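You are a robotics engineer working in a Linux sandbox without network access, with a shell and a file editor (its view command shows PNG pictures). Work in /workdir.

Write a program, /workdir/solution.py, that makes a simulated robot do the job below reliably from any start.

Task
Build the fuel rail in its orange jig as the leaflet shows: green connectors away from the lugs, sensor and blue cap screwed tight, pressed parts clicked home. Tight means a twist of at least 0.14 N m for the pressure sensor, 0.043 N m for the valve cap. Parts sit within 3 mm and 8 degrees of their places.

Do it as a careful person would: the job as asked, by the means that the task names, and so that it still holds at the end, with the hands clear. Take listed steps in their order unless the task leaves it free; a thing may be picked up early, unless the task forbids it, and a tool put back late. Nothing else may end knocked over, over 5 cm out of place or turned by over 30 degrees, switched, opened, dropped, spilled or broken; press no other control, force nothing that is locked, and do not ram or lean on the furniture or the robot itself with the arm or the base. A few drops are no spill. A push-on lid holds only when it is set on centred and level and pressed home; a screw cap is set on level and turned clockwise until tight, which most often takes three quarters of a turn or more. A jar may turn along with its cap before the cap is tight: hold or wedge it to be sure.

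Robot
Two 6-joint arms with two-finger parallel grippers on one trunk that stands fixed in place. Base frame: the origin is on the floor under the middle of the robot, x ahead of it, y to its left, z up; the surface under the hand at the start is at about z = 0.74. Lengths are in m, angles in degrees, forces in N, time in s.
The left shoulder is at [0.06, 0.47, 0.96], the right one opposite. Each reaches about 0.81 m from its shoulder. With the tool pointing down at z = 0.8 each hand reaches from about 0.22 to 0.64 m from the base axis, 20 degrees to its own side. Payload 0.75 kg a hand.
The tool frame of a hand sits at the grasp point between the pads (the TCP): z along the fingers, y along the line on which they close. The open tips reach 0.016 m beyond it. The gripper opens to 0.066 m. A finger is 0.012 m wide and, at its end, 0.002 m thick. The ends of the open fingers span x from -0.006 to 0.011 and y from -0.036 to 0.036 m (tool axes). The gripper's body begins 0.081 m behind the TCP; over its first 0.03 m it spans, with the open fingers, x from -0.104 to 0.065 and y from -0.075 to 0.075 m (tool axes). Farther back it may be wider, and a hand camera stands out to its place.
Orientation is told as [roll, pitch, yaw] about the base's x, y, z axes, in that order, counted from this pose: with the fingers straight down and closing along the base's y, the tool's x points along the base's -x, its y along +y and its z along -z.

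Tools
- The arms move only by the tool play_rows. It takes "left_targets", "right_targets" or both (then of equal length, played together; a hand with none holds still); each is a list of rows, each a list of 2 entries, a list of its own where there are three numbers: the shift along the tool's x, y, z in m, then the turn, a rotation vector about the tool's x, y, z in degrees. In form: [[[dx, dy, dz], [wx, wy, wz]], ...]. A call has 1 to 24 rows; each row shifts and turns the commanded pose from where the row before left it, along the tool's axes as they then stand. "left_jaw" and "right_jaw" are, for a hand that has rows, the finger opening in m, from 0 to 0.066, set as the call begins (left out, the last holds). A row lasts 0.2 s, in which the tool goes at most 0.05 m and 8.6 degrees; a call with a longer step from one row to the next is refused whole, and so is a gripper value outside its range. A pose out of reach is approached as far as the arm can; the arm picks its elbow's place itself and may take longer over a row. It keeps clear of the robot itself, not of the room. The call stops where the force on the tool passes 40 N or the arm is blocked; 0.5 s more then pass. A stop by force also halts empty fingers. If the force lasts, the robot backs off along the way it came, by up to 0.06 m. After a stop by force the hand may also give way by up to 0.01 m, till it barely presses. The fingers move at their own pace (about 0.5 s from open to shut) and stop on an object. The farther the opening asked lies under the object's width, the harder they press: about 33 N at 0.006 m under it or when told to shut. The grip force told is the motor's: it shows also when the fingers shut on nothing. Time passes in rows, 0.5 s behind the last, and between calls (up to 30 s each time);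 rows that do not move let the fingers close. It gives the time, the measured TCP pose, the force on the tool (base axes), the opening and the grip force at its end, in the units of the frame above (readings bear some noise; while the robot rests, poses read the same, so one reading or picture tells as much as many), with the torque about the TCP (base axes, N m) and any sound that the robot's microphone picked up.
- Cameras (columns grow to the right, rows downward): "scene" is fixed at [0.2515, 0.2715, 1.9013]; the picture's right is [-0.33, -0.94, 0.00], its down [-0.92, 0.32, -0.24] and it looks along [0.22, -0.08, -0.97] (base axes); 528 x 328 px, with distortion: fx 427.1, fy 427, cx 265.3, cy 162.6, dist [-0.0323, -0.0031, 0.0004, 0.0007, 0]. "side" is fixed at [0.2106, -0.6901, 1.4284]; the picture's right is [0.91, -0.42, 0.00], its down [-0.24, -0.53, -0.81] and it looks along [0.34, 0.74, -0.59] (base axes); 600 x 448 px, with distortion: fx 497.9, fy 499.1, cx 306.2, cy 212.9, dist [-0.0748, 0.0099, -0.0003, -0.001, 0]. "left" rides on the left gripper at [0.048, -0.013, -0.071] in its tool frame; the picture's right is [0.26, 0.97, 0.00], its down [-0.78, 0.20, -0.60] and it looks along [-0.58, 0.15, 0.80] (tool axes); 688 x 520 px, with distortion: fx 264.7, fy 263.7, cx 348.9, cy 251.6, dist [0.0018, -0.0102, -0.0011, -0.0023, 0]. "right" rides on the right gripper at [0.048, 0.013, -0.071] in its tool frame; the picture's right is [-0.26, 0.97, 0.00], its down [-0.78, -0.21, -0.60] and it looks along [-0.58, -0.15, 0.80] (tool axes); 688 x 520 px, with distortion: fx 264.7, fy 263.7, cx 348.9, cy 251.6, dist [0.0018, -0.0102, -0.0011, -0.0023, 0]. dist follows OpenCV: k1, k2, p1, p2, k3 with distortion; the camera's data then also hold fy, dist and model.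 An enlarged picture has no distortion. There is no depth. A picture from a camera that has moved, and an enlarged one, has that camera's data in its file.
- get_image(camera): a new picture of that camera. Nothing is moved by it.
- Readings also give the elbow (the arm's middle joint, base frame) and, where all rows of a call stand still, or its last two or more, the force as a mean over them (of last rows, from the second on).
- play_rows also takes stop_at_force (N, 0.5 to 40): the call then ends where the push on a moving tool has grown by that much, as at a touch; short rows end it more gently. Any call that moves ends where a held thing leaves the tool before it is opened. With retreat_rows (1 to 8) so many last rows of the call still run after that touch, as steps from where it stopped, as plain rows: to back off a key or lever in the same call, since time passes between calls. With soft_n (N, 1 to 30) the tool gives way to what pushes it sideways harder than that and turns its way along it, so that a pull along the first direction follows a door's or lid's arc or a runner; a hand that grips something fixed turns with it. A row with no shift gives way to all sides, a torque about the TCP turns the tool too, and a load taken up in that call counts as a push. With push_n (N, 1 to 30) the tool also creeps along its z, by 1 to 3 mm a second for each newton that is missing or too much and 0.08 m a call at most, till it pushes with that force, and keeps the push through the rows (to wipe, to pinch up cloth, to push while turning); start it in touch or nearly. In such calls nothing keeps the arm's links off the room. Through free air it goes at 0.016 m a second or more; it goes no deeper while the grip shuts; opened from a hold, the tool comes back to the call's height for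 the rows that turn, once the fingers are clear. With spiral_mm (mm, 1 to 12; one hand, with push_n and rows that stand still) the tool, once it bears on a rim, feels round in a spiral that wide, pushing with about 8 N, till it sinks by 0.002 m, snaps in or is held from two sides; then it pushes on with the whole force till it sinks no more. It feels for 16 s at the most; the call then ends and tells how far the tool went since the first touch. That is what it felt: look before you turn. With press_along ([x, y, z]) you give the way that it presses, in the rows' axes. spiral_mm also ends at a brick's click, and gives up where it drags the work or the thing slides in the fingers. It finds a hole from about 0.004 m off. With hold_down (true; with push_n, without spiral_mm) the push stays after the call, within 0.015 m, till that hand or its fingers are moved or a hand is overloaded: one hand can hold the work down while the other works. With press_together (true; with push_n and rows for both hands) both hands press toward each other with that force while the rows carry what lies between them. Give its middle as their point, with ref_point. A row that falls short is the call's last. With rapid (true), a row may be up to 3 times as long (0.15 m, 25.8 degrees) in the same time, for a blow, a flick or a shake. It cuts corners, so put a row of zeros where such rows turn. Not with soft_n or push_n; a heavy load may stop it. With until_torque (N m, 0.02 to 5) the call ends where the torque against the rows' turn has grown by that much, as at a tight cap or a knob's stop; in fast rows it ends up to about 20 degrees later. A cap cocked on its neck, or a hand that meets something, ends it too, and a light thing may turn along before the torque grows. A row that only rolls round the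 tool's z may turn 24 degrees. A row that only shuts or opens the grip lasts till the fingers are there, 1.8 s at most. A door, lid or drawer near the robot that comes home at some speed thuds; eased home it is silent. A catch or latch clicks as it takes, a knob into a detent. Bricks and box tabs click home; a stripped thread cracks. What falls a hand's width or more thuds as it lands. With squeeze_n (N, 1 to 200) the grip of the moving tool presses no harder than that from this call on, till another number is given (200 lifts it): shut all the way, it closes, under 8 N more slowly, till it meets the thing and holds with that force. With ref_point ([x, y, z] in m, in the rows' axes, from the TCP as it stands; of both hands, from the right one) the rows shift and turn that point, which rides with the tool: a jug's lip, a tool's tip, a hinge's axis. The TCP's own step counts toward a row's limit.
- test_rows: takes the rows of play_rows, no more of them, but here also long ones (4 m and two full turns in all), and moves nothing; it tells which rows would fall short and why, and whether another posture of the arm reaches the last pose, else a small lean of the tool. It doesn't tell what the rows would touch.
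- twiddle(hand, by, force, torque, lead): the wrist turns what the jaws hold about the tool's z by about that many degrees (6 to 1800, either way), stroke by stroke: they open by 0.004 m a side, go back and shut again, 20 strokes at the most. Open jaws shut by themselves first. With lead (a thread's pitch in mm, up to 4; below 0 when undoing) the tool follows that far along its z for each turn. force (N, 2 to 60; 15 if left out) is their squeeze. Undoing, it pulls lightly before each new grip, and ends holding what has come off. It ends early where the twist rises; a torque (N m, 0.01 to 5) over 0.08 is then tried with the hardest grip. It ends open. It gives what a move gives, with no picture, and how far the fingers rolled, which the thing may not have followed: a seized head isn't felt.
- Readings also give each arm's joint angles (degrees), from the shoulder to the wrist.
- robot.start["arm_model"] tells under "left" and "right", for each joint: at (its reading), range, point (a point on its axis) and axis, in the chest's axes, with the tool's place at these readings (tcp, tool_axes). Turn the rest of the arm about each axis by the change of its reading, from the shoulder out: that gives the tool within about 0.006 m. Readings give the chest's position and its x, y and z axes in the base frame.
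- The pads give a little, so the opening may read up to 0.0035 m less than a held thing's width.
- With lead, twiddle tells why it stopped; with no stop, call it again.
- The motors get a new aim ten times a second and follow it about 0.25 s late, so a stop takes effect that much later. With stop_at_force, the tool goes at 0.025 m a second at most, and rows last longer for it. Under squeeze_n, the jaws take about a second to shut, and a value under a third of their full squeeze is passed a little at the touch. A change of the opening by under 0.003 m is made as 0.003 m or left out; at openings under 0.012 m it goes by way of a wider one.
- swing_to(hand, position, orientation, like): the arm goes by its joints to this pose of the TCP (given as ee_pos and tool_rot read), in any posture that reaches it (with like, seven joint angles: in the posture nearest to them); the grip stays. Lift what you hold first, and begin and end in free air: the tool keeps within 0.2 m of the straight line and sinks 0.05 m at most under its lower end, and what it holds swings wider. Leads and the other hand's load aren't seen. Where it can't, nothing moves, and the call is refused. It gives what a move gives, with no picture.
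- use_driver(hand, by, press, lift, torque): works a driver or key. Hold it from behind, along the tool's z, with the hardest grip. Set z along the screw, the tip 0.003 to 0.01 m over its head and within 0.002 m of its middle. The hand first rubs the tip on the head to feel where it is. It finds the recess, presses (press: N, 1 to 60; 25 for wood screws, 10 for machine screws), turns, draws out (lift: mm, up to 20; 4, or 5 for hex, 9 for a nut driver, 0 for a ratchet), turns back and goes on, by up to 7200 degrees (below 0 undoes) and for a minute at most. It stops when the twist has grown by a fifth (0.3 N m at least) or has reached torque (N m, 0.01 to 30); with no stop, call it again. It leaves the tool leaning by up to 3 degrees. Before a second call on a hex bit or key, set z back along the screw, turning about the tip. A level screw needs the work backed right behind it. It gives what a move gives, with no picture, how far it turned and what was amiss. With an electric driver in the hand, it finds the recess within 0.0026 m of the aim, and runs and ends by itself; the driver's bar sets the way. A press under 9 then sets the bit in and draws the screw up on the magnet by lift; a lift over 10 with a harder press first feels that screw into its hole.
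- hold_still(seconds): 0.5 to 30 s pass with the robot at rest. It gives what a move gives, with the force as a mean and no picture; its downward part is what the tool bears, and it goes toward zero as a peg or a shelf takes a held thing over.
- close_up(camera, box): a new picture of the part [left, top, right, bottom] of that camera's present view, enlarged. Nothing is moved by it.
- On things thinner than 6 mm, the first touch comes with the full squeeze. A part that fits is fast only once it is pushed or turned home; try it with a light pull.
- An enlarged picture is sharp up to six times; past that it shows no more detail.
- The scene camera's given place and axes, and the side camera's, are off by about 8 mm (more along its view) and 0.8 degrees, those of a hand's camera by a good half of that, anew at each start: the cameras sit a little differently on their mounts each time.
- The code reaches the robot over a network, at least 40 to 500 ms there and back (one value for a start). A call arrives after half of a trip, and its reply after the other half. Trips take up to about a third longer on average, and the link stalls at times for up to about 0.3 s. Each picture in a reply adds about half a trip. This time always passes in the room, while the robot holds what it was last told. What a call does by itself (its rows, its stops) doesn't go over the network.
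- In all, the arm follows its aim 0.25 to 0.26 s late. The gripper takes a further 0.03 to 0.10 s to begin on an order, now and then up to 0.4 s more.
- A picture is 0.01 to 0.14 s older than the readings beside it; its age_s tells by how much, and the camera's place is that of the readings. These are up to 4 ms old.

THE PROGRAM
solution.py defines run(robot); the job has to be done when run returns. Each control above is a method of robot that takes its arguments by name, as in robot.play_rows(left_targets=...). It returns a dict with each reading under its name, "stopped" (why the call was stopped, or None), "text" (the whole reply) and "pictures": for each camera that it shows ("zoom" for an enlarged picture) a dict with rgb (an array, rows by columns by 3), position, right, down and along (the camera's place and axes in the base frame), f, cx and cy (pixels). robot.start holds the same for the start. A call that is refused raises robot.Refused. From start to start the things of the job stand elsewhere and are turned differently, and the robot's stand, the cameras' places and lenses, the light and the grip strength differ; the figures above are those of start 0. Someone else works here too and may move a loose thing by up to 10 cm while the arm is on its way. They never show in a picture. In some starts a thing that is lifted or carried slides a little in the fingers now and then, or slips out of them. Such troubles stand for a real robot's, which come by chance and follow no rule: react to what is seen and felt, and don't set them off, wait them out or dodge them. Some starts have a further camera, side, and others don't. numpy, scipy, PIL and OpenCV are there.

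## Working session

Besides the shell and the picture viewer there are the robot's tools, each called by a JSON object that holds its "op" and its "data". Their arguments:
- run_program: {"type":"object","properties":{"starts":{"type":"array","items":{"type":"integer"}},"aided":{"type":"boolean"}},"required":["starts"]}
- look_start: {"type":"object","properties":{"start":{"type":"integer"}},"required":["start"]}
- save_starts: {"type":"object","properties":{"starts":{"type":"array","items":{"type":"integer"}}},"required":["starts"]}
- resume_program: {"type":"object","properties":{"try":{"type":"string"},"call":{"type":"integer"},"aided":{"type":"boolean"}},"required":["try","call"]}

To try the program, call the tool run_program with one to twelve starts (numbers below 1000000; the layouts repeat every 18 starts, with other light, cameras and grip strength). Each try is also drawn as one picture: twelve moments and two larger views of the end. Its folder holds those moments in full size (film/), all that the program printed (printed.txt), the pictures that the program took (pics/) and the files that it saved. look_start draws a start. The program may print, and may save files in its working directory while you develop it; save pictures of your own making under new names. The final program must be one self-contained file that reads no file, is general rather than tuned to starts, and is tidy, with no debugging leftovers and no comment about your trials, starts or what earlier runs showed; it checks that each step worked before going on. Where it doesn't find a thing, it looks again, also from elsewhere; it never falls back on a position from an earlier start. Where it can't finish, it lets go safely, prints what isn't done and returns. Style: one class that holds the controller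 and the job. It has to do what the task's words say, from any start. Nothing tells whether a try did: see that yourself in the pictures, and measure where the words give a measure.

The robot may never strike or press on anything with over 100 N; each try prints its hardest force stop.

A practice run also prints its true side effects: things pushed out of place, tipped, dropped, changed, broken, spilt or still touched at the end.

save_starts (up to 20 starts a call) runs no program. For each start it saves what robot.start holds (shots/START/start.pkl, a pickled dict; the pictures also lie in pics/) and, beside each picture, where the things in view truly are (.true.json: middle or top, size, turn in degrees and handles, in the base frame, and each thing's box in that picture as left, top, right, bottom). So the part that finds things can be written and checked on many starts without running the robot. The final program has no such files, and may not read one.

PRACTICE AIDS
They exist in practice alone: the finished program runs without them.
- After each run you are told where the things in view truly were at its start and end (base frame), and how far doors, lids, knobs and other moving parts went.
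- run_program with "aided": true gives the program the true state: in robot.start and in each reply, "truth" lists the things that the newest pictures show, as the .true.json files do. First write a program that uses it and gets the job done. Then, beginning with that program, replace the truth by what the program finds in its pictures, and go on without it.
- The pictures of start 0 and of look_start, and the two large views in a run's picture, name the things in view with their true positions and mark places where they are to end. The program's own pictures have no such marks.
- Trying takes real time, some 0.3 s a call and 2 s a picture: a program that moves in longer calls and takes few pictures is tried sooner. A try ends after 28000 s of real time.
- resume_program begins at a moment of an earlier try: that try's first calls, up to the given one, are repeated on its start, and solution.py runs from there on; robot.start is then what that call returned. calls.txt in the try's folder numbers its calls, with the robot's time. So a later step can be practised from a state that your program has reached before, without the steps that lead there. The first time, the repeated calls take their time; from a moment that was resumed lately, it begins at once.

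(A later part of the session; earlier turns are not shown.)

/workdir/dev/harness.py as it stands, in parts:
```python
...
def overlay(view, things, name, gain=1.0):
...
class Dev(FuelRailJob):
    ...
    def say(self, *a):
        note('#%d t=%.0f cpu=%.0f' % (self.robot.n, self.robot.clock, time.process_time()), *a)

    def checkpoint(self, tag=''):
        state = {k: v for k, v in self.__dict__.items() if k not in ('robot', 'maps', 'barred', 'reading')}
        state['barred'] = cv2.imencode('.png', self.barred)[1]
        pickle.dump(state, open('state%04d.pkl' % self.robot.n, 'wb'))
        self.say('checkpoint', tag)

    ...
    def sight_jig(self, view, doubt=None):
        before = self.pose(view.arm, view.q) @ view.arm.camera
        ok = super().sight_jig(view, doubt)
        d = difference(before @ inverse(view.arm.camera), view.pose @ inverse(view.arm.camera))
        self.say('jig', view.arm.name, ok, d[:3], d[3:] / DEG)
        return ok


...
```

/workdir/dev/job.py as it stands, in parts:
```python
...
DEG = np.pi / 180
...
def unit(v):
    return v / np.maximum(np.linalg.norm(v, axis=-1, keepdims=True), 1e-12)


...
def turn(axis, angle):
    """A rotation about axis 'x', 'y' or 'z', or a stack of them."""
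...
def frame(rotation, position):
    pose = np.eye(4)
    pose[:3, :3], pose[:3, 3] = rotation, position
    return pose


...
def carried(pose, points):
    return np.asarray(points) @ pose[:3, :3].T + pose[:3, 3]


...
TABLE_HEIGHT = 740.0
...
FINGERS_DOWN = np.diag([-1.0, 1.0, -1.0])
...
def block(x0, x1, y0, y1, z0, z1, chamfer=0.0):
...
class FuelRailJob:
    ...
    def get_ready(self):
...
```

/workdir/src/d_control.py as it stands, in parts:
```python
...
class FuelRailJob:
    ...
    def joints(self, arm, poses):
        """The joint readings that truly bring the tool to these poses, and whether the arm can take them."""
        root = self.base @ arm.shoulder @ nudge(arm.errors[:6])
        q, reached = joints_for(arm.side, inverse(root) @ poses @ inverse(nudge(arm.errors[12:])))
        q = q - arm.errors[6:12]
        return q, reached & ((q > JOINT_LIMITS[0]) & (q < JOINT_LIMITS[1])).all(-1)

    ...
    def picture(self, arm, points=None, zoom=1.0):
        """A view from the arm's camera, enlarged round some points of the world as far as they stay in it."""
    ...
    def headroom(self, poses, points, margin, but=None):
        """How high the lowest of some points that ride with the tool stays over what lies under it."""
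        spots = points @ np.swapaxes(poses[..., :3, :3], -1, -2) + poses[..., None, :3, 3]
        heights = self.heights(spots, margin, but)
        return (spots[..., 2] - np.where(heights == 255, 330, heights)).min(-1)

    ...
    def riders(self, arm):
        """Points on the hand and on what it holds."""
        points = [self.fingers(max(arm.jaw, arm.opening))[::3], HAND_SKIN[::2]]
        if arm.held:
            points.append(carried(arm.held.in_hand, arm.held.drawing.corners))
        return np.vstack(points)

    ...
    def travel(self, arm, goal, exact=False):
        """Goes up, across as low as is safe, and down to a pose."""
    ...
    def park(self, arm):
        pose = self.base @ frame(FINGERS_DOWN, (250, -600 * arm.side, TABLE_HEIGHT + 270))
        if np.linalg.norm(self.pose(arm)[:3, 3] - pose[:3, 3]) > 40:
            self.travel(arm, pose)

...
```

```bash
cd /workdir && cat src/d_control.py
```

```text
# ---------------------------------------------------------------- controller and job

PICTURE = np.array([688.0, 520.0])
MAP_CORNER, MAP_SIZE = np.array([-1000, -700]), (1500, 2000)
ARM_DOUBT = np.r_[60, 60, 8, np.array([0.5, 0.5, 4, 2, 1, 1, 4, 3, 4]) * DEG, 0.5, 0.4, 0.7, np.array([0.3] * 3) * DEG]
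POSE_NOISE = scatter(0.3, 0.08)
SAG = np.array([0, 0.225, 0.13, 1.0, 0.6, 1.0]) * DEG
FRICTION = np.array([0.15, 0.7, 0.33, 0.25, 0.25, 0.25]) * DEG
OPEN = 66.0


class FuelRailJob:
    """Calibrates both arms on the jig, finds the parts and builds them in, in the leaflet's order."""

    def __init__(self, robot):
        self.robot, self.reading = robot, robot.start
        self.rng = np.random.default_rng(0)
        self.base = shift(z=-TABLE_HEIGHT)
        self.fixed, self.parts, self.barred = [], [], np.zeros(MAP_SIZE, np.uint8)
        self.maps = {}
        self.arms = [self.new_arm(name, side) for name, side in SIDES.items()]

    # ------------------------------------------------------------ readings and calibration

    def new_arm(self, name, side):
        shoulder = shift(*np.round(np.array(self.reading['chest position']) * 1000) + [60, -470 * side, 0])
        arm = Record(name=name, side=side, shoulder=shoulder, errors=np.zeros(18), doubt=np.diag(ARM_DOUBT ** 2),
                     sightings=[], bias=np.zeros((2, 6)), grey=np.full(3, 128.0), held=None, jaw=OPEN)
        self.read(arm)
        arm.command = arm.told
        arm.camera = arm.told_camera = inverse(shoulder @ links(side, arm.q)[-1]) @ \
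            self.camera_pose(self.reading['pictures'][name])
        return arm

    @staticmethod
    def camera_pose(picture):
        axes = Rotation.from_matrix(np.c_[picture['right'], picture['down'], picture['along']]).as_matrix()
        return frame(axes, np.array(picture['position']) * 1000)

    def read(self, arm):
        """Takes the newest readings; the tool's pose is told more finely than the joints, so both are used."""
        name = arm.name
        rotation = Rotation.from_euler('xyz', self.reading[name + '_tool_rot'], degrees=True).as_matrix()
        arm.told = frame(rotation @ FINGERS_DOWN, np.array(self.reading[name + '_ee_pos']) * 1000)
        q = np.delete(self.reading[name + '_joint angles'], 2) * DEG
        frames = arm.shoulder @ links(arm.side, q)
        weights = np.repeat([0.0075, 1], 3)
        slopes = adjoint(frame(frames[-1, :3, :3].T, 0)) @ jacobian(arm.side, frames, frames[-1, :3, 3])
        arm.q = q + np.linalg.lstsq(np.vstack([slopes * weights[:, None], np.eye(6)]),
                                    np.r_[difference(frames[-1], arm.told) * weights, np.zeros(6)], rcond=None)[0]
        arm.opening = self.reading[name + '_grip_width'] * 1000

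    def call(self, control, **arguments):
        self.reading = getattr(self.robot, control)(**arguments)
        for arm in self.arms:
            self.read(arm)
        return self.reading

    def frames(self, arm, q):
        """The true frames of the joints and the tool at these joint readings."""
        frames = self.base @ arm.shoulder @ nudge(arm.errors[:6]) @ links(arm.side, q + arm.errors[6:12])
        frames[-1] = frames[-1] @ nudge(arm.errors[12:])
        return frames

    def pose(self, arm, q=None):
        return self.frames(arm, arm.q if q is None else q)[-1]

    def joints(self, arm, poses):
        """The joint readings that truly bring the tool to these poses, and whether the arm can take them."""
        root = self.base @ arm.shoulder @ nudge(arm.errors[:6])
        q, reached = joints_for(arm.side, inverse(root) @ poses @ inverse(nudge(arm.errors[12:])))
        q = q - arm.errors[6:12]
        return q, reached & ((q > JOINT_LIMITS[0]) & (q < JOINT_LIMITS[1])).all(-1)

    def camera_slopes(self, arm, q):
        """The camera's pose, and how it changes with each of the arm's errors."""
        frames = self.frames(arm, q)
        camera = frames[-1] @ arm.camera
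        slopes = np.c_[adjoint(inverse(camera) @ self.base @ arm.shoulder @ nudge(arm.errors[:6])),
                       adjoint(frame(camera[:3, :3].T, 0)) @ jacobian(arm.side, frames, camera[:3, 3]),
                       adjoint(inverse(arm.camera))]
        return camera, slopes

    def calibrate(self, arm, rounds):
        """Fits the arm's errors to all its sightings of the jig, trusting those less that stand out."""
        for _ in range(rounds):
            normal, pull = np.diag(ARM_DOUBT ** -2.0), -arm.errors / ARM_DOUBT ** 2
            for sighting in arm.sightings:
                camera, slopes = self.camera_slopes(arm, sighting.q)
                miss = difference(camera, sighting.camera)
                weight = sighting.weight / (1 + (rounds == 1) * miss @ sighting.weight @ miss / 30)
                normal += slopes.T @ weight @ slopes
                pull += slopes.T @ weight @ miss
            arm.doubt = np.linalg.inv(normal)
            arm.errors = arm.errors + arm.doubt @ pull

    # ------------------------------------------------------------ pictures

    def picture(self, arm, points=None, zoom=1.0):
        """A view from the arm's camera, enlarged round some points of the world as far as they stay in it."""
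        lens = self.lenses[arm.name]
        middle = PICTURE / 2
        if points is not None:
            pixels = project(lens, carried(inverse(self.pose(arm) @ arm.camera), np.reshape(points, (-1, 3))))
            middle = (pixels.min(0) + pixels.max(0)) / 2
            zoom = np.clip((PICTURE / (np.ptp(pixels, axis=0) + 1)).min(), 1, zoom)
        corner = np.clip(middle - PICTURE / zoom / 2, 0, PICTURE - PICTURE / zoom)
        box = np.r_[corner, corner + PICTURE / zoom].round().tolist()
        return self.view_of(arm, self.robot.close_up(camera=arm.name, box=box)['pictures']['zoom'])

    def view_of(self, arm, shot):
        tool = inverse(arm.shoulder) @ self.camera_pose(shot) @ inverse(arm.told_camera)
        view = Record(arm=arm, q=joints_for(arm.side, tool)[0], opening=arm.opening, focal=shot['f'],
                      centre=np.array([shot['cx'], shot['cy']]), masked=np.ones(shot['rgb'].shape[:2], np.uint8))
        view.pose = self.pose(arm, view.q) @ arm.camera
        view.masked[4:-4, 4:-4] = 0
        for side in (1, -1):
            for k in range(len(FINGER) - 1):
                corners = carried(inverse(arm.camera), finger_corners(side, arm.opening, FINGER[k:k + 2]))
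                fill(view.masked, project(view, corners), 1)
        view.masked = cv2.dilate(view.masked, np.ones((7, 7), np.uint8))
        pixels = np.argwhere(view.masked[::12, ::12] == 0) * 12
        spots = on_level(view, pixels[:, ::-1], 0.0)
        on_table = (self.heights(spots, 20) == 0) & self.on_bench(spots)
        if on_table.sum() > 150:
            arm.grey = np.median(shot['rgb'][tuple(pixels[on_table].T)], axis=0) + 1.0
        view.tones = tones_of(shot['rgb'], arm.grey)
        return view

    def on_bench(self, points):
        x, y, _ = np.moveaxis(carried(inverse(self.base), points), -1, 0)
        return (x > 200) & (x < 820) & (abs(y) < 730)

    def find_camera(self, arm):
        """Finds where the camera sits on its hand from the fingers' edges at three openings."""
        shots = []
        for opening in (OPEN, 45.0, 24.0):
            self.grip(arm, opening)
            view = self.picture(arm, carried(self.pose(arm), (0, 0, 5)), 2.2)
            view.masked[4:-4, 4:-4] = 0
            shots.append((view, fingertip_drawing(arm.opening)))
        doubt, best = scatter(3.5, 0.5), None
        to_camera = adjoint(inverse(arm.told_camera))
        for view, fingers in shots[:2] * 2:
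            view.pose = arm.told_camera
            at_middle = adjoint(shift(*-fingers.middle) @ arm.told_camera)
            pose = search(view, fingers, np.eye(4), at_middle @ doubt @ at_middle.T, self.rng)
            fits = []
            for other, drawn in shots:
                other.pose = arm.told_camera
                at_middle = adjoint(shift(*-drawn.middle) @ arm.told_camera)
                fits.append(refine([other], drawn, pose, at_middle @ scatter(3.5, 0.3) @ at_middle.T,
                                   (5, 3, 2, 1.5, 1.2), expected=np.eye(4)))
            score = np.mean([fit.score for fit in fits])
            if best is None or score > best.score:
                evidence = sum(fit.evidence for fit in fits) + to_camera.T @ np.linalg.inv(doubt) @ to_camera * 1e-3
                step = np.linalg.solve(evidence, sum(fit.evidence @ difference(pose, fit.pose) for fit in fits))
                best = Record(score=score, pose=pose @ nudge(step))
            if best.score > 0.7:
                break
        arm.camera = inverse(best.pose) @ arm.told_camera
        return best.score

    def sight_jig(self, view, doubt=None):
        """Looks for the jig in a view; where it is found, the view's pose and the arm's calibration are mended."""
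        arm = view.arm
        view.pose, slopes = self.camera_slopes(arm, view.q)
        to_middle = adjoint(shift(*-FIXTURE.middle) @ view.pose)
        if doubt is None:
            doubt = to_middle @ (slopes @ arm.doubt @ slopes.T + 4 * POSE_NOISE) @ to_middle.T
        blockers = self.blockers()
        for attempt in range(3):
            start = np.eye(4)
            if attempt or np.trace(doubt[:3, :3]) > 3:
                start = search(view, FIXTURE, start, doubt * (1 + attempt), self.rng, blockers)
            fit = refine([view], FIXTURE, start, doubt * 9, (2, 1.5, 1, 1, 0.8), blockers, np.eye(4))
            if fit.count < 60:
                break
            if fit.score > 0.66:
                view.pose = inverse(fit.pose) @ view.pose
                to_camera = adjoint(view.pose)
                doubt = np.linalg.inv(to_camera.T @ fit.evidence @ to_camera + np.linalg.inv(scatter(50, 10)))
                arm.sightings.append(Record(q=view.q, camera=view.pose, weight=np.linalg.inv(doubt + POSE_NOISE)))
                self.calibrate(arm, 3 if len(arm.sightings) < 5 else 1)
                return True
        return False

    # ------------------------------------------------------------ room to move

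    def blockers(self, but=None):
        return [(part.drawing, part.pose) for part in self.parts if part is not but and part.pose is not None]

    def heights(self, points, margin, but=None):
        """The height of the highest thing within a margin of each point."""
        things = self.fixed + self.blockers(but)
        state = b''.join(pose.round(1).tobytes() for _, pose in things)
        if state not in self.maps:
            heights = self.barred.copy()
            hulls = [carried(pose, hull) for shape, pose in things for hull in shape.hulls]
            for hull in sorted(hulls, key=lambda corners: corners[:, 2].max()):
                fill(heights, hull[:, :2] - MAP_CORNER, int(np.clip(hull[:, 2].max().round(), 0, 255)))
            self.maps = dict(list(self.maps.items())[-1:] + [(state, {0: heights})])
        maps = self.maps[state]
        if margin not in maps:
            maps[margin] = cv2.dilate(maps[0], np.ones((2 * margin + 1,) * 2, np.uint8))
        cells = np.clip((points[..., :2] - MAP_CORNER).round().astype(int), 0, np.array(MAP_SIZE[::-1]) - 1)
        return maps[margin][cells[..., 1], cells[..., 0]]

    def headroom(self, poses, points, margin, but=None):
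        """How high the lowest of some points that ride with the tool stays over what lies under it."""
        spots = points @ np.swapaxes(poses[..., :3, :3], -1, -2) + poses[..., None, :3, 3]
        heights = self.heights(spots, margin, but)
        return (spots[..., 2] - np.where(heights == 255, 330, heights)).min(-1)

    @staticmethod
    def fingers(opening):
        return np.vstack([(FINGER_SKIN + [0, opening / 2, 0]) * [1, side, 1] for side in (1, -1)])

    def riders(self, arm):
        """Points on the hand and on what it holds."""
        points = [self.fingers(max(arm.jaw, arm.opening))[::3], HAND_SKIN[::2]]
        if arm.held:
            points.append(carried(arm.held.in_hand, arm.held.drawing.corners))
        return np.vstack(points)

    # ------------------------------------------------------------ motion

    def lag(self, arm, q, way):
        """How far the joints stay off their aim after moving one way (1, -1) or while they rest (0)."""
        sag = SAG * weight_torques(arm.side, q)
        return sag - way * (FRICTION + [0, 0.3, 0, 0, 0, 0] * abs(sag)) + arm.bias[0] + way * arm.bias[1]

    def send(self, arm, aims, **options):
        """Plays joint aims as rows; tells whether they ran through."""
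        poses, last = [], arm.command
        for aim in aims:
            pose = arm.shoulder @ links(arm.side, aim)[-1]
            step = difference(last, pose)
            count = int(max(np.linalg.norm(step[:3]) / 49, np.linalg.norm(step[3:]) / (8.5 * DEG))) + 1
            poses += [last @ nudge(step * (k + 1) / count) for k in range(count)]
            last = pose
        self.heard = ''
        for batch in np.array_split(poses, (len(poses) + 23) // 24):
            steps = [difference(a, b) for a, b in zip([arm.command, *batch], batch)]
            rows = [[(step[:3] / 1000).tolist(), (step[3:] / DEG).tolist()] for step in steps]
            reply = self.call('play_rows', **{arm.name + '_targets': rows, arm.name + '_jaw': arm.jaw / 1000},
                              **options)
            self.heard += reply['text']
            arm.command = arm.told if reply['stopped'] else batch[-1]
            if reply['stopped']:
                return False
        return True

    def anchor(self, arm):
        """Orders the arm to where it is, so that its commanded pose is known."""
        aim = arm.q - self.lag(arm, arm.q, 0)
        arm.command = arm.shoulder @ links(arm.side, aim)[-1]
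        angles = Rotation.from_matrix(arm.command[:3, :3] @ FINGERS_DOWN).as_euler('xyz', degrees=True)
        self.call('swing_to', hand=arm.name, position=(arm.command[:3, 3] / 1000).tolist(),
                  orientation=angles.tolist(), like=np.insert(aim / DEG, 2, 0).tolist())

    def drive(self, arm, path, exact=False):
        """Takes the joints along a path, leading each by its friction, and leaves them where they don't creep."""
        aims, last, way = [], arm.q, np.zeros(6)
        for q in path:
            way = np.clip(way + (q - last) / (0.03 * DEG), -1, 1)
            aims.append(q - self.lag(arm, q, way))
            last = q
        moved = abs(last - arm.q) > 0.25 * DEG
        arrived = self.send(arm, aims + aims[-1:] * (2 if exact else 1) + [last - self.lag(arm, last, 0)])
        if arrived and exact:
            miss = np.clip(arm.q - last, -0.4 * DEG, 0.4 * DEG) * moved
            arm.bias += 0.1 * np.array([miss, miss * way])
        return arrived

    def straight(self, arm, start, goal, step):
        """The joint path along a straight line of the tool."""
        way = difference(start, goal)
        count = int(max(np.linalg.norm(way[:3]) / step, np.linalg.norm(way[3:]) / (min(step / 4, 7) * DEG))) + 1
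        return list(self.joints(arm, np.array([start @ nudge(way * (k + 1) / count) for k in range(count)]))[0])

    def move(self, arm, goal, step=20.0, exact=False):
        return self.drive(arm, self.straight(arm, self.pose(arm), goal, step), exact)

    def travel(self, arm, goal, exact=False):
        """Goes up, across as low as is safe, and down to a pose."""
        start, riders = self.pose(arm), self.riders(arm)
        for level in np.arange(min(start[2, 3], goal[2, 3]), 450, 20):
            tops = [shift(z=max(level - pose[2, 3], 0)) @ pose for pose in (start, goal)]
            a, b = self.joints(arm, np.array(tops))[0]
            probes = np.array([self.pose(arm, a + (b - a) * t) for t in np.linspace(0, 1, 16)])
            steps = np.array([difference(u, v) for u, v in zip(probes, probes[1:])])
            length = np.linalg.norm(steps[:, :3], axis=1).sum()
            if self.headroom(probes, riders, 20).min() > min(25, 8 + length / 8):
                break
        count = int(max(length / 42, np.linalg.norm(steps[:, 3:], axis=1).sum() / (7.8 * DEG))) + 1
        path = self.straight(arm, start, tops[0], 35) if tops[0][2, 3] > start[2, 3] else []
        path += [a + (b - a) * t for t in (np.arange(count) + 1) / count]
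        if tops[1][2, 3] > goal[2, 3]:
            path += self.straight(arm, tops[1], goal, 30)
        before = path[-2] if len(path) > 1 else arm.q
        return self.drive(arm, path[:-1] + [0.75 * path[-1] + 0.25 * before, path[-1]], exact)

    def grip(self, arm, opening, **options):
        arm.jaw = opening
        still = [[[0, 0, 0], [0, 0, 0]]]
        self.call('play_rows', **{arm.name + '_targets': still, arm.name + '_jaw': opening / 1000}, **options)

    def park(self, arm):
        pose = self.base @ frame(FINGERS_DOWN, (250, -600 * arm.side, TABLE_HEIGHT + 270))
        if np.linalg.norm(self.pose(arm)[:3, 3] - pose[:3, 3]) > 40:
            self.travel(arm, pose)

    def facing(self, arm, point, distance, turns):
        """Tool poses, turned as given, from which the camera sees a point just past the fingertips."""
        poses = np.array(turns)
        poses[..., :3, 3] = point - poses[..., :3, :3] @ (arm.camera[:3, 3] + distance * unit(np.array([-0.12, 0, 1])))
        return poses
```

```bash
cd /workdir && cat src/e_setup.py dev/harness.py build.py mont.py
```

```text
    # ------------------------------------------------------------ getting ready

    def find_jig(self, arm):
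        """Looks along the bench for the jig, and makes its frame that of the work."""
        for x, y, yaw in ((450, 0, 0), (450, 150, 0), (400, -100, 30), (520, 100, -30), (350, 300, 0)):
            turned_hand = self.base @ turn('z', yaw * DEG) @ turn('y', -8 * DEG) @ frame(FINGERS_DOWN, 0)
            spot = carried(self.base, (x, -y * arm.side, TABLE_HEIGHT))
            pose = self.facing(arm, spot, 330, turned_hand)
            self.travel(arm, pose)
            view = self.picture(arm)
            guess = jig_guess(view)
            if guess.score < 0.2:
                continue
            before, self.base = self.base, inverse(guess.pose) @ self.base
            if not self.fixed:
                if self.sight_jig(view, scatter((12, 12, 10), (3, 3, 2.5))):
                    self.fixed = [(FIXTURE, np.eye(4))]
                    return True
            else:
                view.pose = inverse(guess.pose) @ view.pose
                found = self.sight_jig(view, scatter((12, 12, 10), (3, 3, 2.5)))
                if found:
                    self.base = before
                    self.calibrate(arm, 4)
                    return True
            self.base = before
        return False

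    def study_jig(self, arm, count):
        """Looks at the jig from the poses that teach most about the arm's errors."""
        for _ in range(2 * count):
            if len(arm.sightings) >= count:
                break
            yaw, heading = self.rng.uniform(-np.pi, np.pi, (2, 300))
            turns = turn('z', heading) @ turn('x', self.rng.uniform(0, 45, 300) * DEG) @ turn('z', yaw)
            spots = np.c_[self.rng.uniform(-230, 230, 300), np.zeros((300, 2))]
            poses = self.facing(arm, spots, 230, turns @ frame(FINGERS_DOWN, 0))
            q, reached = self.joints(arm, poses)
            reached &= (self.headroom(poses, self.riders(arm), 40) > 60) & (abs(q[:, 3]) < 100 * DEG)
            gains = []
            for option in q[reached][:50]:
                slopes = self.camera_slopes(arm, option)[1]
                gain = np.linalg.slogdet(slopes @ arm.doubt @ slopes.T + POSE_NOISE)[1]
                gains.append(gain - 0.5 * abs(option - arm.q).max())
            self.travel(arm, poses[reached][np.argmax(gains)])
            self.sight_jig(self.picture(arm))

    def get_ready(self):
        self.lenses = {name: Record(focal=shot['f'], centre=np.array([shot['cx'], shot['cy']]))
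                       for name, shot in self.reading['pictures'].items()}
        for arm in self.arms:
            self.anchor(arm)
        self.park(self.arms[1])
        for arm in self.arms:
            self.travel(arm, self.base @ frame(FINGERS_DOWN, (330, -330 * arm.side, TABLE_HEIGHT + 230)))
            self.find_camera(arm)
            self.grip(arm, OPEN)
            if not self.find_jig(arm):
                return False
            behind = carried(self.base, block(inverse(self.base)[0, 3] + 170, 1300, -900, 900, 0, 1))
            fill(self.barred, behind[:, :2] - MAP_CORNER, 255)
            self.maps = {}
            self.study_jig(arm, 8)
            self.park(arm)
        return True


# ---------------------------------------------------------------- development harness
import pickle, time, os, traceback, sys
np.set_printoptions(precision=2, suppress=True, linewidth=200)
cv2.setNumThreads(1)
LOG = open('log.txt', 'a')


def note(*a):
    print(*a, file=LOG, flush=True)


class Tap:
    def __init__(self, robot):
        self.inner, self.start, self.Refused, self.n = robot, robot.start, robot.Refused, 0
        self.file = open('tape.pkl', 'wb')
        self.truth = robot.start.get('truth')
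        self.clock = 0
        pickle.dump(('start', {}, robot.start), self.file)

    def __getattr__(self, name):
        def go(**k):
            r = getattr(self.inner, name)(**k)
            self.n += 1
            self.clock = r.get('clock', self.clock)
            self.truth = r.get('truth', self.truth)
            slim = dict(r)
            slim['pictures'] = {c: {**p, 'rgb': cv2.imencode('.png', p['rgb'], [cv2.IMWRITE_PNG_COMPRESSION, 1])[1]} for c, p in (r.get('pictures') or {}).items()}
            pickle.dump((name, k, slim), self.file)
            self.file.flush()
            odd = [l for l in r['text'].split('\n') if not l.startswith(('left', 'right', 'chest', 'clock', 'stops so far'))]
            if name != 'close_up' and odd:
                note('   #%d %s:' % (self.n, name), ' | '.join(odd)[:400])
            return r
        return go


def overlay(view, things, name, gain=1.0):
    t = view.tones
    l = t[..., 0] + np.log(136)
    b = l - 2 * t[..., 2] / 3
    g = l + t[..., 2] / 3 - t[..., 1] / 2
    im = np.clip((np.exp(np.dstack([b, g, g + t[..., 1]])) - 8) * gain, 0, 255).astype(np.uint8).copy()
    cv2.drawContours(im, cv2.findContours(view.masked.copy(), cv2.RETR_LIST, cv2.CHAIN_APPROX_NONE)[0], -1, (255, 0, 255), 1)
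    for shape, pose in things:
        rows = edges(view, shape, pose)
        if len(rows):
            px, across, _ = trace(view, rows, pose)
            for p, a in zip(px, across[:, ::-1] * [1.5, -1.5]):
                cv2.line(im, tuple(((p - a) * 16).astype(int)), tuple(((p + a) * 16).astype(int)), (255, 255, 0), 1, cv2.LINE_AA, 4)
    if name:
        cv2.imwrite(name, im)
    return im


class Dev(FuelRailJob):
    def __init__(self, robot):
        super().__init__(robot if type(robot).__name__ != 'Robot' else Tap(robot))

    def say(self, *a):
        note('#%d t=%.0f cpu=%.0f' % (self.robot.n, self.robot.clock, time.process_time()), *a)

    def checkpoint(self, tag=''):
        state = {k: v for k, v in self.__dict__.items() if k not in ('robot', 'maps', 'barred', 'reading')}
        state['barred'] = cv2.imencode('.png', self.barred)[1]
        pickle.dump(state, open('state%04d.pkl' % self.robot.n, 'wb'))
        self.say('checkpoint', tag)

    @classmethod
    def restore(cls, robot, path):
        self = cls.__new__(cls)
        self.__dict__.update(pickle.load(open(path, 'rb')))
        self.robot, self.maps, self.reading = robot if type(robot).__name__ != 'Robot' else Tap(robot), {}, robot.start
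        self.robot.n = int(path[-8:-4])
        self.barred = cv2.imdecode(self.barred, 0)
        return self

    def find_camera(self, arm):
        s = super().find_camera(arm)
        d = difference(arm.told_camera, arm.camera)
        self.say('camera', arm.name, '%.2f' % s, arm.camera[:3, 3] - arm.told_camera[:3, 3], d[3:] / DEG)
        return s

    def sight_jig(self, view, doubt=None):
        before = self.pose(view.arm, view.q) @ view.arm.camera
        ok = super().sight_jig(view, doubt)
        d = difference(before @ inverse(view.arm.camera), view.pose @ inverse(view.arm.camera))
        self.say('jig', view.arm.name, ok, d[:3], d[3:] / DEG)
        return ok


def run(robot):
    try:
        trial(robot)
    except Exception:
        note(traceback.format_exc())
        print('EXCEPTION', traceback.format_exc()[-300:])
import glob,sys
text=''.join(open(f).read() for f in sorted(glob.glob('/workdir/src/*.py')))
open('/workdir/dev/job.py','w').write(text)
if len(sys.argv)>1:
    extra=''.join(open(f).read() for f in sys.argv[1:] if f!='-')
    open('/workdir/solution.py','w').write(text+extra)
import sys
from PIL import Image
def mont(files,out,cols=2,scale=1.0):
    ims=[Image.open(f).convert('RGB') for f in files]
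    w=max(i.width for i in ims);h=max(i.height for i in ims)
    rows=(len(ims)+cols-1)//cols
    M=Image.new('RGB',(w*cols,h*rows))
    for k,i in enumerate(ims): M.paste(i,((k%cols)*w,(k//cols)*h))
    if scale!=1: M=M.resize((int(M.width*scale),int(M.height*scale)),Image.LANCZOS)
    M.save(out)
if __name__=='__main__':
    mont(sys.argv[4:],sys.argv[1],int(sys.argv[2]),float(sys.argv[3]))
```

```bash
cd /workdir; cat dev/exp1.py dev/exp2.py; ls runs runs/011_start0 shots shots/0 shots/0/pics tmp | head -150
```

```text
def trial(robot):
    job = Dev(robot)
    job.get_ready()
    job.checkpoint()
    data = []
    for arm in job.arms:
        job.say(arm.name, arm.errors[:3], arm.errors[3:12] / DEG, arm.errors[12:15], arm.errors[15:] / DEG)
        n = 0
        while n < 7:
            rng = job.rng
            T = shift(rng.uniform(-300, 300), rng.uniform(-100, 60), 90) @ turn('z', rng.uniform(-3, 3)) @ turn('y', rng.choice([0, 0, 20, 45]) * DEG) @ frame(FINGERS_DOWN, 0)
            if not job.joints(arm, T)[1]:
                continue
            n += 1
            for k, P in enumerate([T, shift(*rng.normal(size=2), -10) @ T, shift(z=-10) @ T, shift(z=-10) @ T, shift(z=-18) @ T, shift(z=10) @ T]):
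                q0, bias = arm.q, arm.bias.copy()
                job.travel(arm, P, exact=True) if k == 0 else job.move(arm, P, 6, exact=True)
                q = job.joints(arm, P)[0]
                data.append((arm.side, k, q0, q, arm.q, bias))
                job.say(k, job.pose(arm)[:3, 3] - P[:3, 3], (q - q0) / DEG, (arm.q - q) / DEG)
        job.say('bias', arm.bias / DEG)
        job.park(arm)
    pickle.dump(data, open('prec.pkl', 'wb'))


def trial(robot):
    job = Dev(robot)
    arm = job.arms[1]
    job.anchor(arm)
    for P in ((450, -400), (480, -120)):
        T = shift(*P, 90) @ frame(FINGERS_DOWN, 0)
        job.travel(arm, T)
        def show(tag, P):
            arm.bias[:] = 0
            job.say(tag, job.pose(arm)[:3, 3] - P[:3, 3], (arm.q - job.joints(arm, P)[0]) / DEG)
        for k in range(5):
            job.move(arm, shift(z=12) @ T, 6, exact=True); show('up  ', shift(z=12) @ T)
            job.move(arm, T, 6, exact=True); show('down', T)
        for k in range(4):
            job.grip(arm, 66); show('still', T)
        q = job.joints(arm, T)[0]
        c = q - job.lag(arm, q, 0)
        H = (job.lag(arm, q, -1) - job.lag(arm, q, 0))
        for k in range(5):
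            s = 1 if k % 2 else -1
            job.send(arm, [c + H * a * s for a in (2, -1.7, 1.45, -1.25, 1.1, -1.0, 0.9, -0.8, 0.6, -0.4, 0)]); show('dith', T)
        for k in range(8):
            job.send(arm, [c + H * (1 + 0.15 * k)] * 3); show('ramp %.2f' % (0.15 * k), T)
runs:
002_start0
003_start0
004_start0
004_start1
004_start2
005_start0
006_start0
006_start12
006_start3
006_start8
007_start0
008_start0
009_start0
009_start3
010_start0
011_start0

runs/011_start0:
calls.txt
film
film.png
log.txt
pics
printed.txt
solution.py
tape.pkl

shots:
0
1
10
11
12
13
14
15
16
17
2
3
4
5
6
7
8
9

shots/0:
pics
start.pkl

shots/0/pics:
000_left.json
000_left.png
000_left.true.json
000_right.json
000_right.png
000_right.true.json
000_scene.json
000_scene.png
000_scene.true.json
000_side.json
000_side.png
000_side.true.json

tmp:
a.png
an1.py
an2.py
an3.npy
an3.py
an4.py
an5.py
an6.py
b.png
ba.pkl
ba.py
ba2.pkl
ba2.py
ba3.pkl
ba3.py
ba4.pkl
ba4.py
cal1.pkl
cal1.py
cal2.py
col.py
fing.pkl
fing.py
fing2.pkl
fing2.py
fing3.pkl
fing3.py
fing3.txt
log.txt
o2.py
o3.py
ortho.py
ov1.py
s0.png
s1.png
s10.png
s2.png
s3.png
s4.png
s5.png
s6.png
s7.png
s8.png
s9.png
sc0.png
sc1.png
sc10.png
sc11.png
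sc12.png
sc13.png
sc14.png
sc15.png
sc16.png
sc17.png
sc2.png
sc3.png
sc4.png
sc5.png
sc6.png
sc7.png
sc8.png
sc9.png
t1.py
z00.png
z01.png
z02.png
z03.png
z04.png
z05.png
z06.png
z07.png
z08.png
z09.png
z10.png
z11.png
z12.png
z13.png
z14.png
```

View /workdir/start0/pics/000_scene.png

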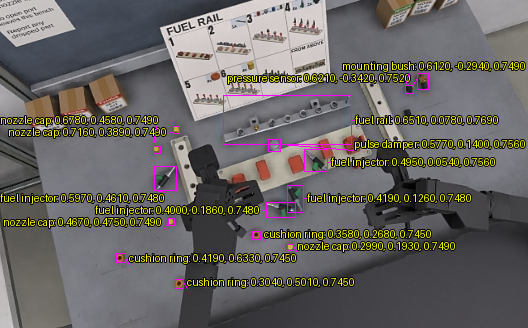

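View /workdir/start0/pics/000_side.png

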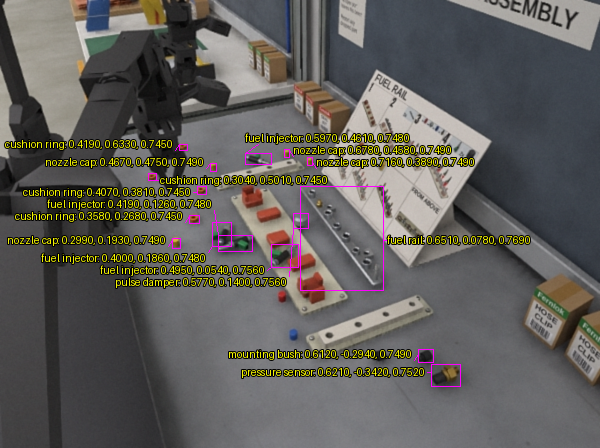

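```bash
cd /workdir
cat > dev/exp3.py <<'EOF'


def trial(robot):
    job = Dev(robot)
    job.get_ready()
    job.checkpoint()
    views = []
    for arm in job.arms:
        for x, y in ((350, 500), (640, 500), (640, 170), (350, 170)):
            spot = carried(job.base, (x, -y * arm.side, TABLE_HEIGHT))
            yaw, tilt = [g.ravel() for g in np.meshgrid(np.array([0, 180]) * DEG, np.arange(-15, 50, 5) * DEG)]
            turns = job.base @ turn('y', -tilt) @ turn('z', yaw) @ frame(FINGERS_DOWN, 0)
            poses = turns.copy()
            way = turns[:, :3, :3] @ unit(np.array([-0.27, 0, 1]))
            poses[:, :3, 3] = spot - turns[:, :3, :3] @ arm.camera[:3, 3] - 350 * way
            q, ok = job.joints(arm, poses)
            ok &= job.headroom(poses, job.riders(arm), 30) > 30
            cost = np.arccos(-way[:, 2]) + 0.2 * abs(q - arm.q).max(1)
            k = np.argmin(np.where(ok, cost, 99))
            job.say(arm.name, x, y, ok[k], yaw[k] / DEG, tilt[k] / DEG, q[k] / DEG)
            job.travel(arm, poses[k])
            view = job.picture(arm, carried(job.base, block(x - 130, x + 130, -y * arm.side - 190, -y * arm.side + 190, TABLE_HEIGHT, TABLE_HEIGHT + 1)), 2)
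            job.sight_jig(view)
            overlay(view, job.fixed, 'survey%d.png' % len(views))
            views.append(Record(**{**view.__dict__, 'arm': arm.name, 'distances': None, 'tones': view.tones.astype(np.float16)}))
        job.park(arm)
    pickle.dump((views, job.base), open('survey.pkl', 'wb'))
    job.checkpoint()
EOF
python3 build.py dev/harness.py dev/exp3.py
```

```text
(no output)
```

{"op": "run_program", "data": {"starts": [0,1,2,7]}}

```text
start 0: the program ran to its end; ended at 172 s after 78 calls; force stops 0; side effects: none; picture: runs/012_start0/film.png
truly, at the start (base frame, m): fuel rail middle [0.651, 0.078, 0.769], turned -92.0 degrees; cushion ring middle [0.419, 0.633, 0.745], turned -69.0 degrees; nozzle cap middle [0.299, 0.193, 0.749], turned 174.0 degrees; cushion ring middle [0.304, 0.501, 0.745], turned -59.0 degrees; nozzle cap middle [0.716, 0.389, 0.749], turned -104.0 degrees; cushion ring middle [0.407, 0.381, 0.745], turned 162.0 degrees; nozzle cap middle [0.467, 0.475, 0.749], turned -146.0 degrees; cushion ring middle [0.358, 0.268, 0.745], turned 109.0 degrees; nozzle cap middle [0.678, 0.458, 0.749], turned 116.0 degrees; fuel injector middle [0.4, 0.186, 0.748], turned 147.0 degrees; fuel injector middle [0.495, 0.054, 0.756], turned 116.0 degrees; fuel injector middle [0.597, 0.461, 0.748], turned 35.0 degrees; fuel injector middle [0.419, 0.126, 0.748], turned -84.0 degrees; pressure sensor middle [0.621, -0.342, 0.752], turned -95.0 degrees; pulse damper middle [0.577, 0.14, 0.756], turned -104.0 degrees; mounting bush middle [0.612, -0.294, 0.749], turned -178.0 degrees
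truly, at the end (base frame, m): fuel rail middle [0.651, 0.078, 0.769], turned -92.0 degrees; cushion ring middle [0.419, 0.633, 0.745], turned -69.0 degrees; nozzle cap middle [0.299, 0.193, 0.749], turned 174.0 degrees; cushion ring middle [0.304, 0.501, 0.745], turned -59.0 degrees; nozzle cap middle [0.716, 0.389, 0.749], turned -104.0 degrees; cushion ring middle [0.407, 0.381, 0.745], turned 162.0 degrees; nozzle cap middle [0.467, 0.475, 0.749], turned -146.0 degrees; cushion ring middle [0.358, 0.268, 0.745], turned 109.0 degrees; nozzle cap middle [0.678, 0.458, 0.749], turned 116.0 degrees; fuel injector middle [0.4, 0.186, 0.748], turned 147.0 degrees; fuel injector middle [0.495, 0.054, 0.756], turned 116.0 degrees; fuel injector middle [0.597, 0.461, 0.748], turned 35.0 degrees; fuel injector middle [0.419, 0.126, 0.748], turned -84.0 degrees; pressure sensor middle [0.621, -0.342, 0.752], turned -95.0 degrees; pulse damper middle [0.577, 0.14, 0.756], turned -104.0 degrees; mounting bush middle [0.612, -0.294, 0.749], turned -178.0 degrees

start 1: the program ran to its end; ended at 149 s after 75 calls; force stops 0; side effects: none; picture: runs/012_start1/film.png
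truly, at the start (base frame, m): fuel rail middle [0.61, -0.098, 0.769], turned -85.0 degrees; cushion ring middle [0.706, 0.337, 0.745], turned 21.0 degrees; nozzle cap middle [0.316, 0.298, 0.749], turned 48.0 degrees; cushion ring middle [0.346, 0.007, 0.745], turned -109.0 degrees; nozzle cap middle [0.442, 0.09, 0.749], turned 139.0 degrees; cushion ring middle [0.473, 0.275, 0.745], turned -174.0 degrees; nozzle cap middle [0.379, 0.223, 0.749], turned -84.0 degrees; cushion ring middle [0.601, 0.365, 0.745], turned -126.0 degrees; nozzle cap middle [0.578, 0.132, 0.749], turned 121.0 degrees; fuel injector middle [0.669, 0.14, 0.748], turned 49.0 degrees; fuel injector middle [0.651, 0.227, 0.751], turned 93.0 degrees; fuel injector middle [0.463, 0.396, 0.748], turned 53.0 degrees; fuel injector middle [0.615, 0.357, 0.756], turned -25.0 degrees; pressure sensor middle [0.456, -0.051, 0.755], turned 135.0 degrees; pulse damper middle [0.386, -0.077, 0.756], turned 119.0 degrees; mounting bush middle [0.468, -0.105, 0.757], turned -45.0 degrees
truly, at the end (base frame, m): fuel rail middle [0.61, -0.098, 0.769], turned -85.0 degrees; cushion ring middle [0.706, 0.337, 0.745], turned 21.0 degrees; nozzle cap middle [0.316, 0.298, 0.749], turned 48.0 degrees; cushion ring middle [0.346, 0.007, 0.745], turned -109.0 degrees; nozzle cap middle [0.442, 0.09, 0.749], turned 139.0 degrees; cushion ring middle [0.473, 0.275, 0.745], turned -174.0 degrees; nozzle cap middle [0.379, 0.223, 0.749], turned -84.0 degrees; cushion ring middle [0.601, 0.365, 0.745], turned -126.0 degrees; nozzle cap middle [0.578, 0.132, 0.749], turned 121.0 degrees; fuel injector middle [0.669, 0.14, 0.748], turned 49.0 degrees; fuel injector middle [0.651, 0.227, 0.751], turned 93.0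 degrees; fuel injector middle [0.463, 0.396, 0.748], turned 53.0 degrees; fuel injector middle [0.615, 0.357, 0.756], turned -25.0 degrees; pressure sensor middle [0.456, -0.051, 0.755], turned 135.0 degrees; pulse damper middle [0.386, -0.077, 0.756], turned 119.0 degrees; mounting bush middle [0.468, -0.105, 0.757], turned -45.0 degrees

start 2: the program ran to its end; ended at 163 s after 78 calls; force stops 0; side effects: none; picture: runs/012_start2/film.png
truly, at the start (base frame, m): fuel rail middle [0.322, -0.128, 0.769], turned 83.0 degrees; cushion ring middle [0.51, 0.439, 0.745], turned 75.0 degrees; nozzle cap middle [0.483, 0.305, 0.749], turned 152.0 degrees; cushion ring middle [0.376, 0.104, 0.745], turned 160.0 degrees; nozzle cap middle [0.544, 0.284, 0.749], turned 179.0 degrees; cushion ring middle [0.568, 0.39, 0.745], turned 162.0 degrees; nozzle cap middle [0.396, 0.183, 0.749], turned 133.0 degrees; cushion ring middle [0.647, 0.279, 0.745], turned -80.0 degrees; nozzle cap middle [0.616, 0.357, 0.749], turned 0.0 degrees; fuel injector middle [0.477, -0.069, 0.756], turned -174.0 degrees; fuel injector middle [0.46, 0.432, 0.748], turned -29.0 degrees; fuel injector middle [0.32, 0.215, 0.748], turned -167.0 degrees; fuel injector middle [0.521, 0.069, 0.754], turned -6.0 degrees; pressure sensor middle [0.512, -0.226, 0.76], turned 141.0 degrees; pulse damper middle [0.707, -0.382, 0.756], turned 86.0 degrees; mounting bush middle [0.462, 0.002, 0.757], turned -146.0 degrees
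truly, at the end (base frame, m): fuel rail middle [0.322, -0.128, 0.769], turned 83.0 degrees; cushion ring middle [0.51, 0.439, 0.745], turned 75.0 degrees; nozzle cap middle [0.483, 0.305, 0.749], turned 152.0 degrees; cushion ring middle [0.376, 0.104, 0.745], turned 160.0 degrees; nozzle cap middle [0.544, 0.284, 0.749], turned 179.0 degrees; cushion ring middle [0.568, 0.39, 0.745], turned 162.0 degrees; nozzle cap middle [0.396, 0.183, 0.749], turned 133.0 degrees; cushion ring middle [0.647, 0.279, 0.745], turned -80.0 degrees; nozzle cap middle [0.616, 0.357, 0.749], turned 0.0 degrees; fuel injector middle [0.477, -0.069, 0.756], turned -174.0 degrees; fuel injector middle [0.46, 0.432, 0.748], turned -29.0 degrees; fuel injector middle [0.32, 0.215, 0.748], turned -167.0 degrees; fuel injector middle [0.521, 0.069, 0.754], turned -6.0 degrees; pressure sensor middle [0.512, -0.226, 0.76], turned 141.0 degrees; pulse damper middle [0.707, -0.382, 0.756], turned 86.0 degrees; mounting bush middle [0.462, 0.002, 0.757], turned -146.0 degrees

start 7: the program ran to its end; ended at 176 s after 76 calls; force stops 0; side effects: none; picture: runs/012_start7/film.png
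truly, at the start (base frame, m): fuel rail middle [0.578, -0.081, 0.769], turned -88.0 degrees; cushion ring middle [0.283, 0.048, 0.745], turned -125.0 degrees; nozzle cap middle [0.562, 0.355, 0.749], turned 1.0 degrees; cushion ring middle [0.355, 0.14, 0.745], turned -27.0 degrees; nozzle cap middle [0.563, 0.415, 0.749], turned -169.0 degrees; cushion ring middle [0.4, 0.173, 0.745], turned 180.0 degrees; nozzle cap middle [0.741, 0.311, 0.749], turned 37.0 degrees; cushion ring middle [0.334, 0.258, 0.745], turned 73.0 degrees; nozzle cap middle [0.444, 0.185, 0.749], turned -90.0 degrees; fuel injector middle [0.443, 0.333, 0.748], turned -84.0 degrees; fuel injector middle [0.55, 0.32, 0.748], turned 59.0 degrees; fuel injector middle [0.672, 0.263, 0.748], turned 42.0 degrees; fuel injector middle [0.657, 0.347, 0.748], turned -45.0 degrees; pressure sensor middle [0.481, -0.501, 0.752], turned 38.0 degrees; pulse damper middle [0.376, -0.143, 0.756], turned 40.0 degrees; mounting bush middle [0.689, -0.294, 0.749], turned 151.0 degrees
truly, at the end (base frame, m): fuel rail middle [0.578, -0.081, 0.769], turned -88.0 degrees; cushion ring middle [0.283, 0.048, 0.745], turned -125.0 degrees; nozzle cap middle [0.562, 0.355, 0.749], turned 1.0 degrees; cushion ring middle [0.355, 0.14, 0.745], turned -27.0 degrees; nozzle cap middle [0.563, 0.415, 0.749], turned -169.0 degrees; cushion ring middle [0.4, 0.173, 0.745], turned 180.0 degrees; nozzle cap middle [0.741, 0.311, 0.749], turned 37.0 degrees; cushion ring middle [0.334, 0.258, 0.745], turned 73.0 degrees; nozzle cap middle [0.444, 0.185, 0.749], turned -90.0 degrees; fuel injector middle [0.443, 0.333, 0.748], turned -84.0 degrees; fuel injector middle [0.55, 0.32, 0.748], turned 59.0 degrees; fuel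 injector middle [0.672, 0.263, 0.748], turned 42.0 degrees; fuel injector middle [0.657, 0.347, 0.748], turned -45.0 degrees; pressure sensor middle [0.481, -0.501, 0.752], turned 38.0 degrees; pulse damper middle [0.376, -0.143, 0.756], turned 40.0 degrees; mounting bush middle [0.505, -0.284, 0.749], turned 39.0 degrees
```

```bash
cd /workdir && tail -18 runs/012_start0/log.txt | cut -c1-150; python3 mont.py tmp/a.png 3 0.95 runs/012_start0/survey{0,1,2,3,5,6}.png
```

```text
#60 t=136 cpu=5 checkpoint 
#60 t=136 cpu=5 left 350 500 True 0.0 -14.999999999999998 [ -5.47  -1.8  103.14  -3.03  93.64  -6.4 ]
#62 t=139 cpu=5 jig left False [-0.  0.  0.] [ 0.  0. -0.]
#62 t=139 cpu=5 left 640 500 True 0.0 0.0 [-4.12 32.91 52.   -1.94 95.11 -5.14]
#64 t=142 cpu=5 jig left True [-0.37 -0.51 -0.12] [-0.11  0.02 -0.05]
#64 t=142 cpu=5 left 640 170 True 0.0 10.0 [33.85 37.28 47.3  -7.33 87.08 32.68]
#66 t=146 cpu=5 jig left True [ 0.2  -0.27  0.43] [-0.06  0.04  0.01]
#66 t=146 cpu=6 left 350 170 True 0.0 -14.999999999999998 [40.14 20.18 73.23  8.43 97.61 39.51]
#68 t=150 cpu=6 jig left True [-0.28 -0.01 -0.29] [-0.06  0.14  0.02]
#69 t=154 cpu=6 right 350 500 True 0.0 -14.999999999999998 [ -8.45   7.71  92.4    0.12  96.87 -10.81]
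#71 t=157 cpu=6 jig right False [ 0.  0. -0.] [ 0. -0. -0.]
#71 t=157 cpu=6 right 640 500 True 0.0 5.0 [-6.05 35.85 48.73  3.32 92.63 -8.45]
#73 t=160 cpu=6 jig right False [0. 0. 0.] [-0.  0. -0.]
#73 t=160 cpu=6 right 640 170 True 0.0 10.0 [30.1  43.96 35.71 -2.09 93.38 27.14]
#75 t=164 cpu=6 jig right True [-0.28  0.01  0.1 ] [ 0.03  0.04 -0.11]
#75 t=164 cpu=6 right 350 170 True 0.0 -14.999999999999998 [ 35.34  22.49  70.74  11.13 100.99  33.45]
#77 t=167 cpu=6 jig right True [-0.29 -0.19 -0.32] [0.05 0.02 0.05]
#78 t=172 cpu=6 checkpoint 
```

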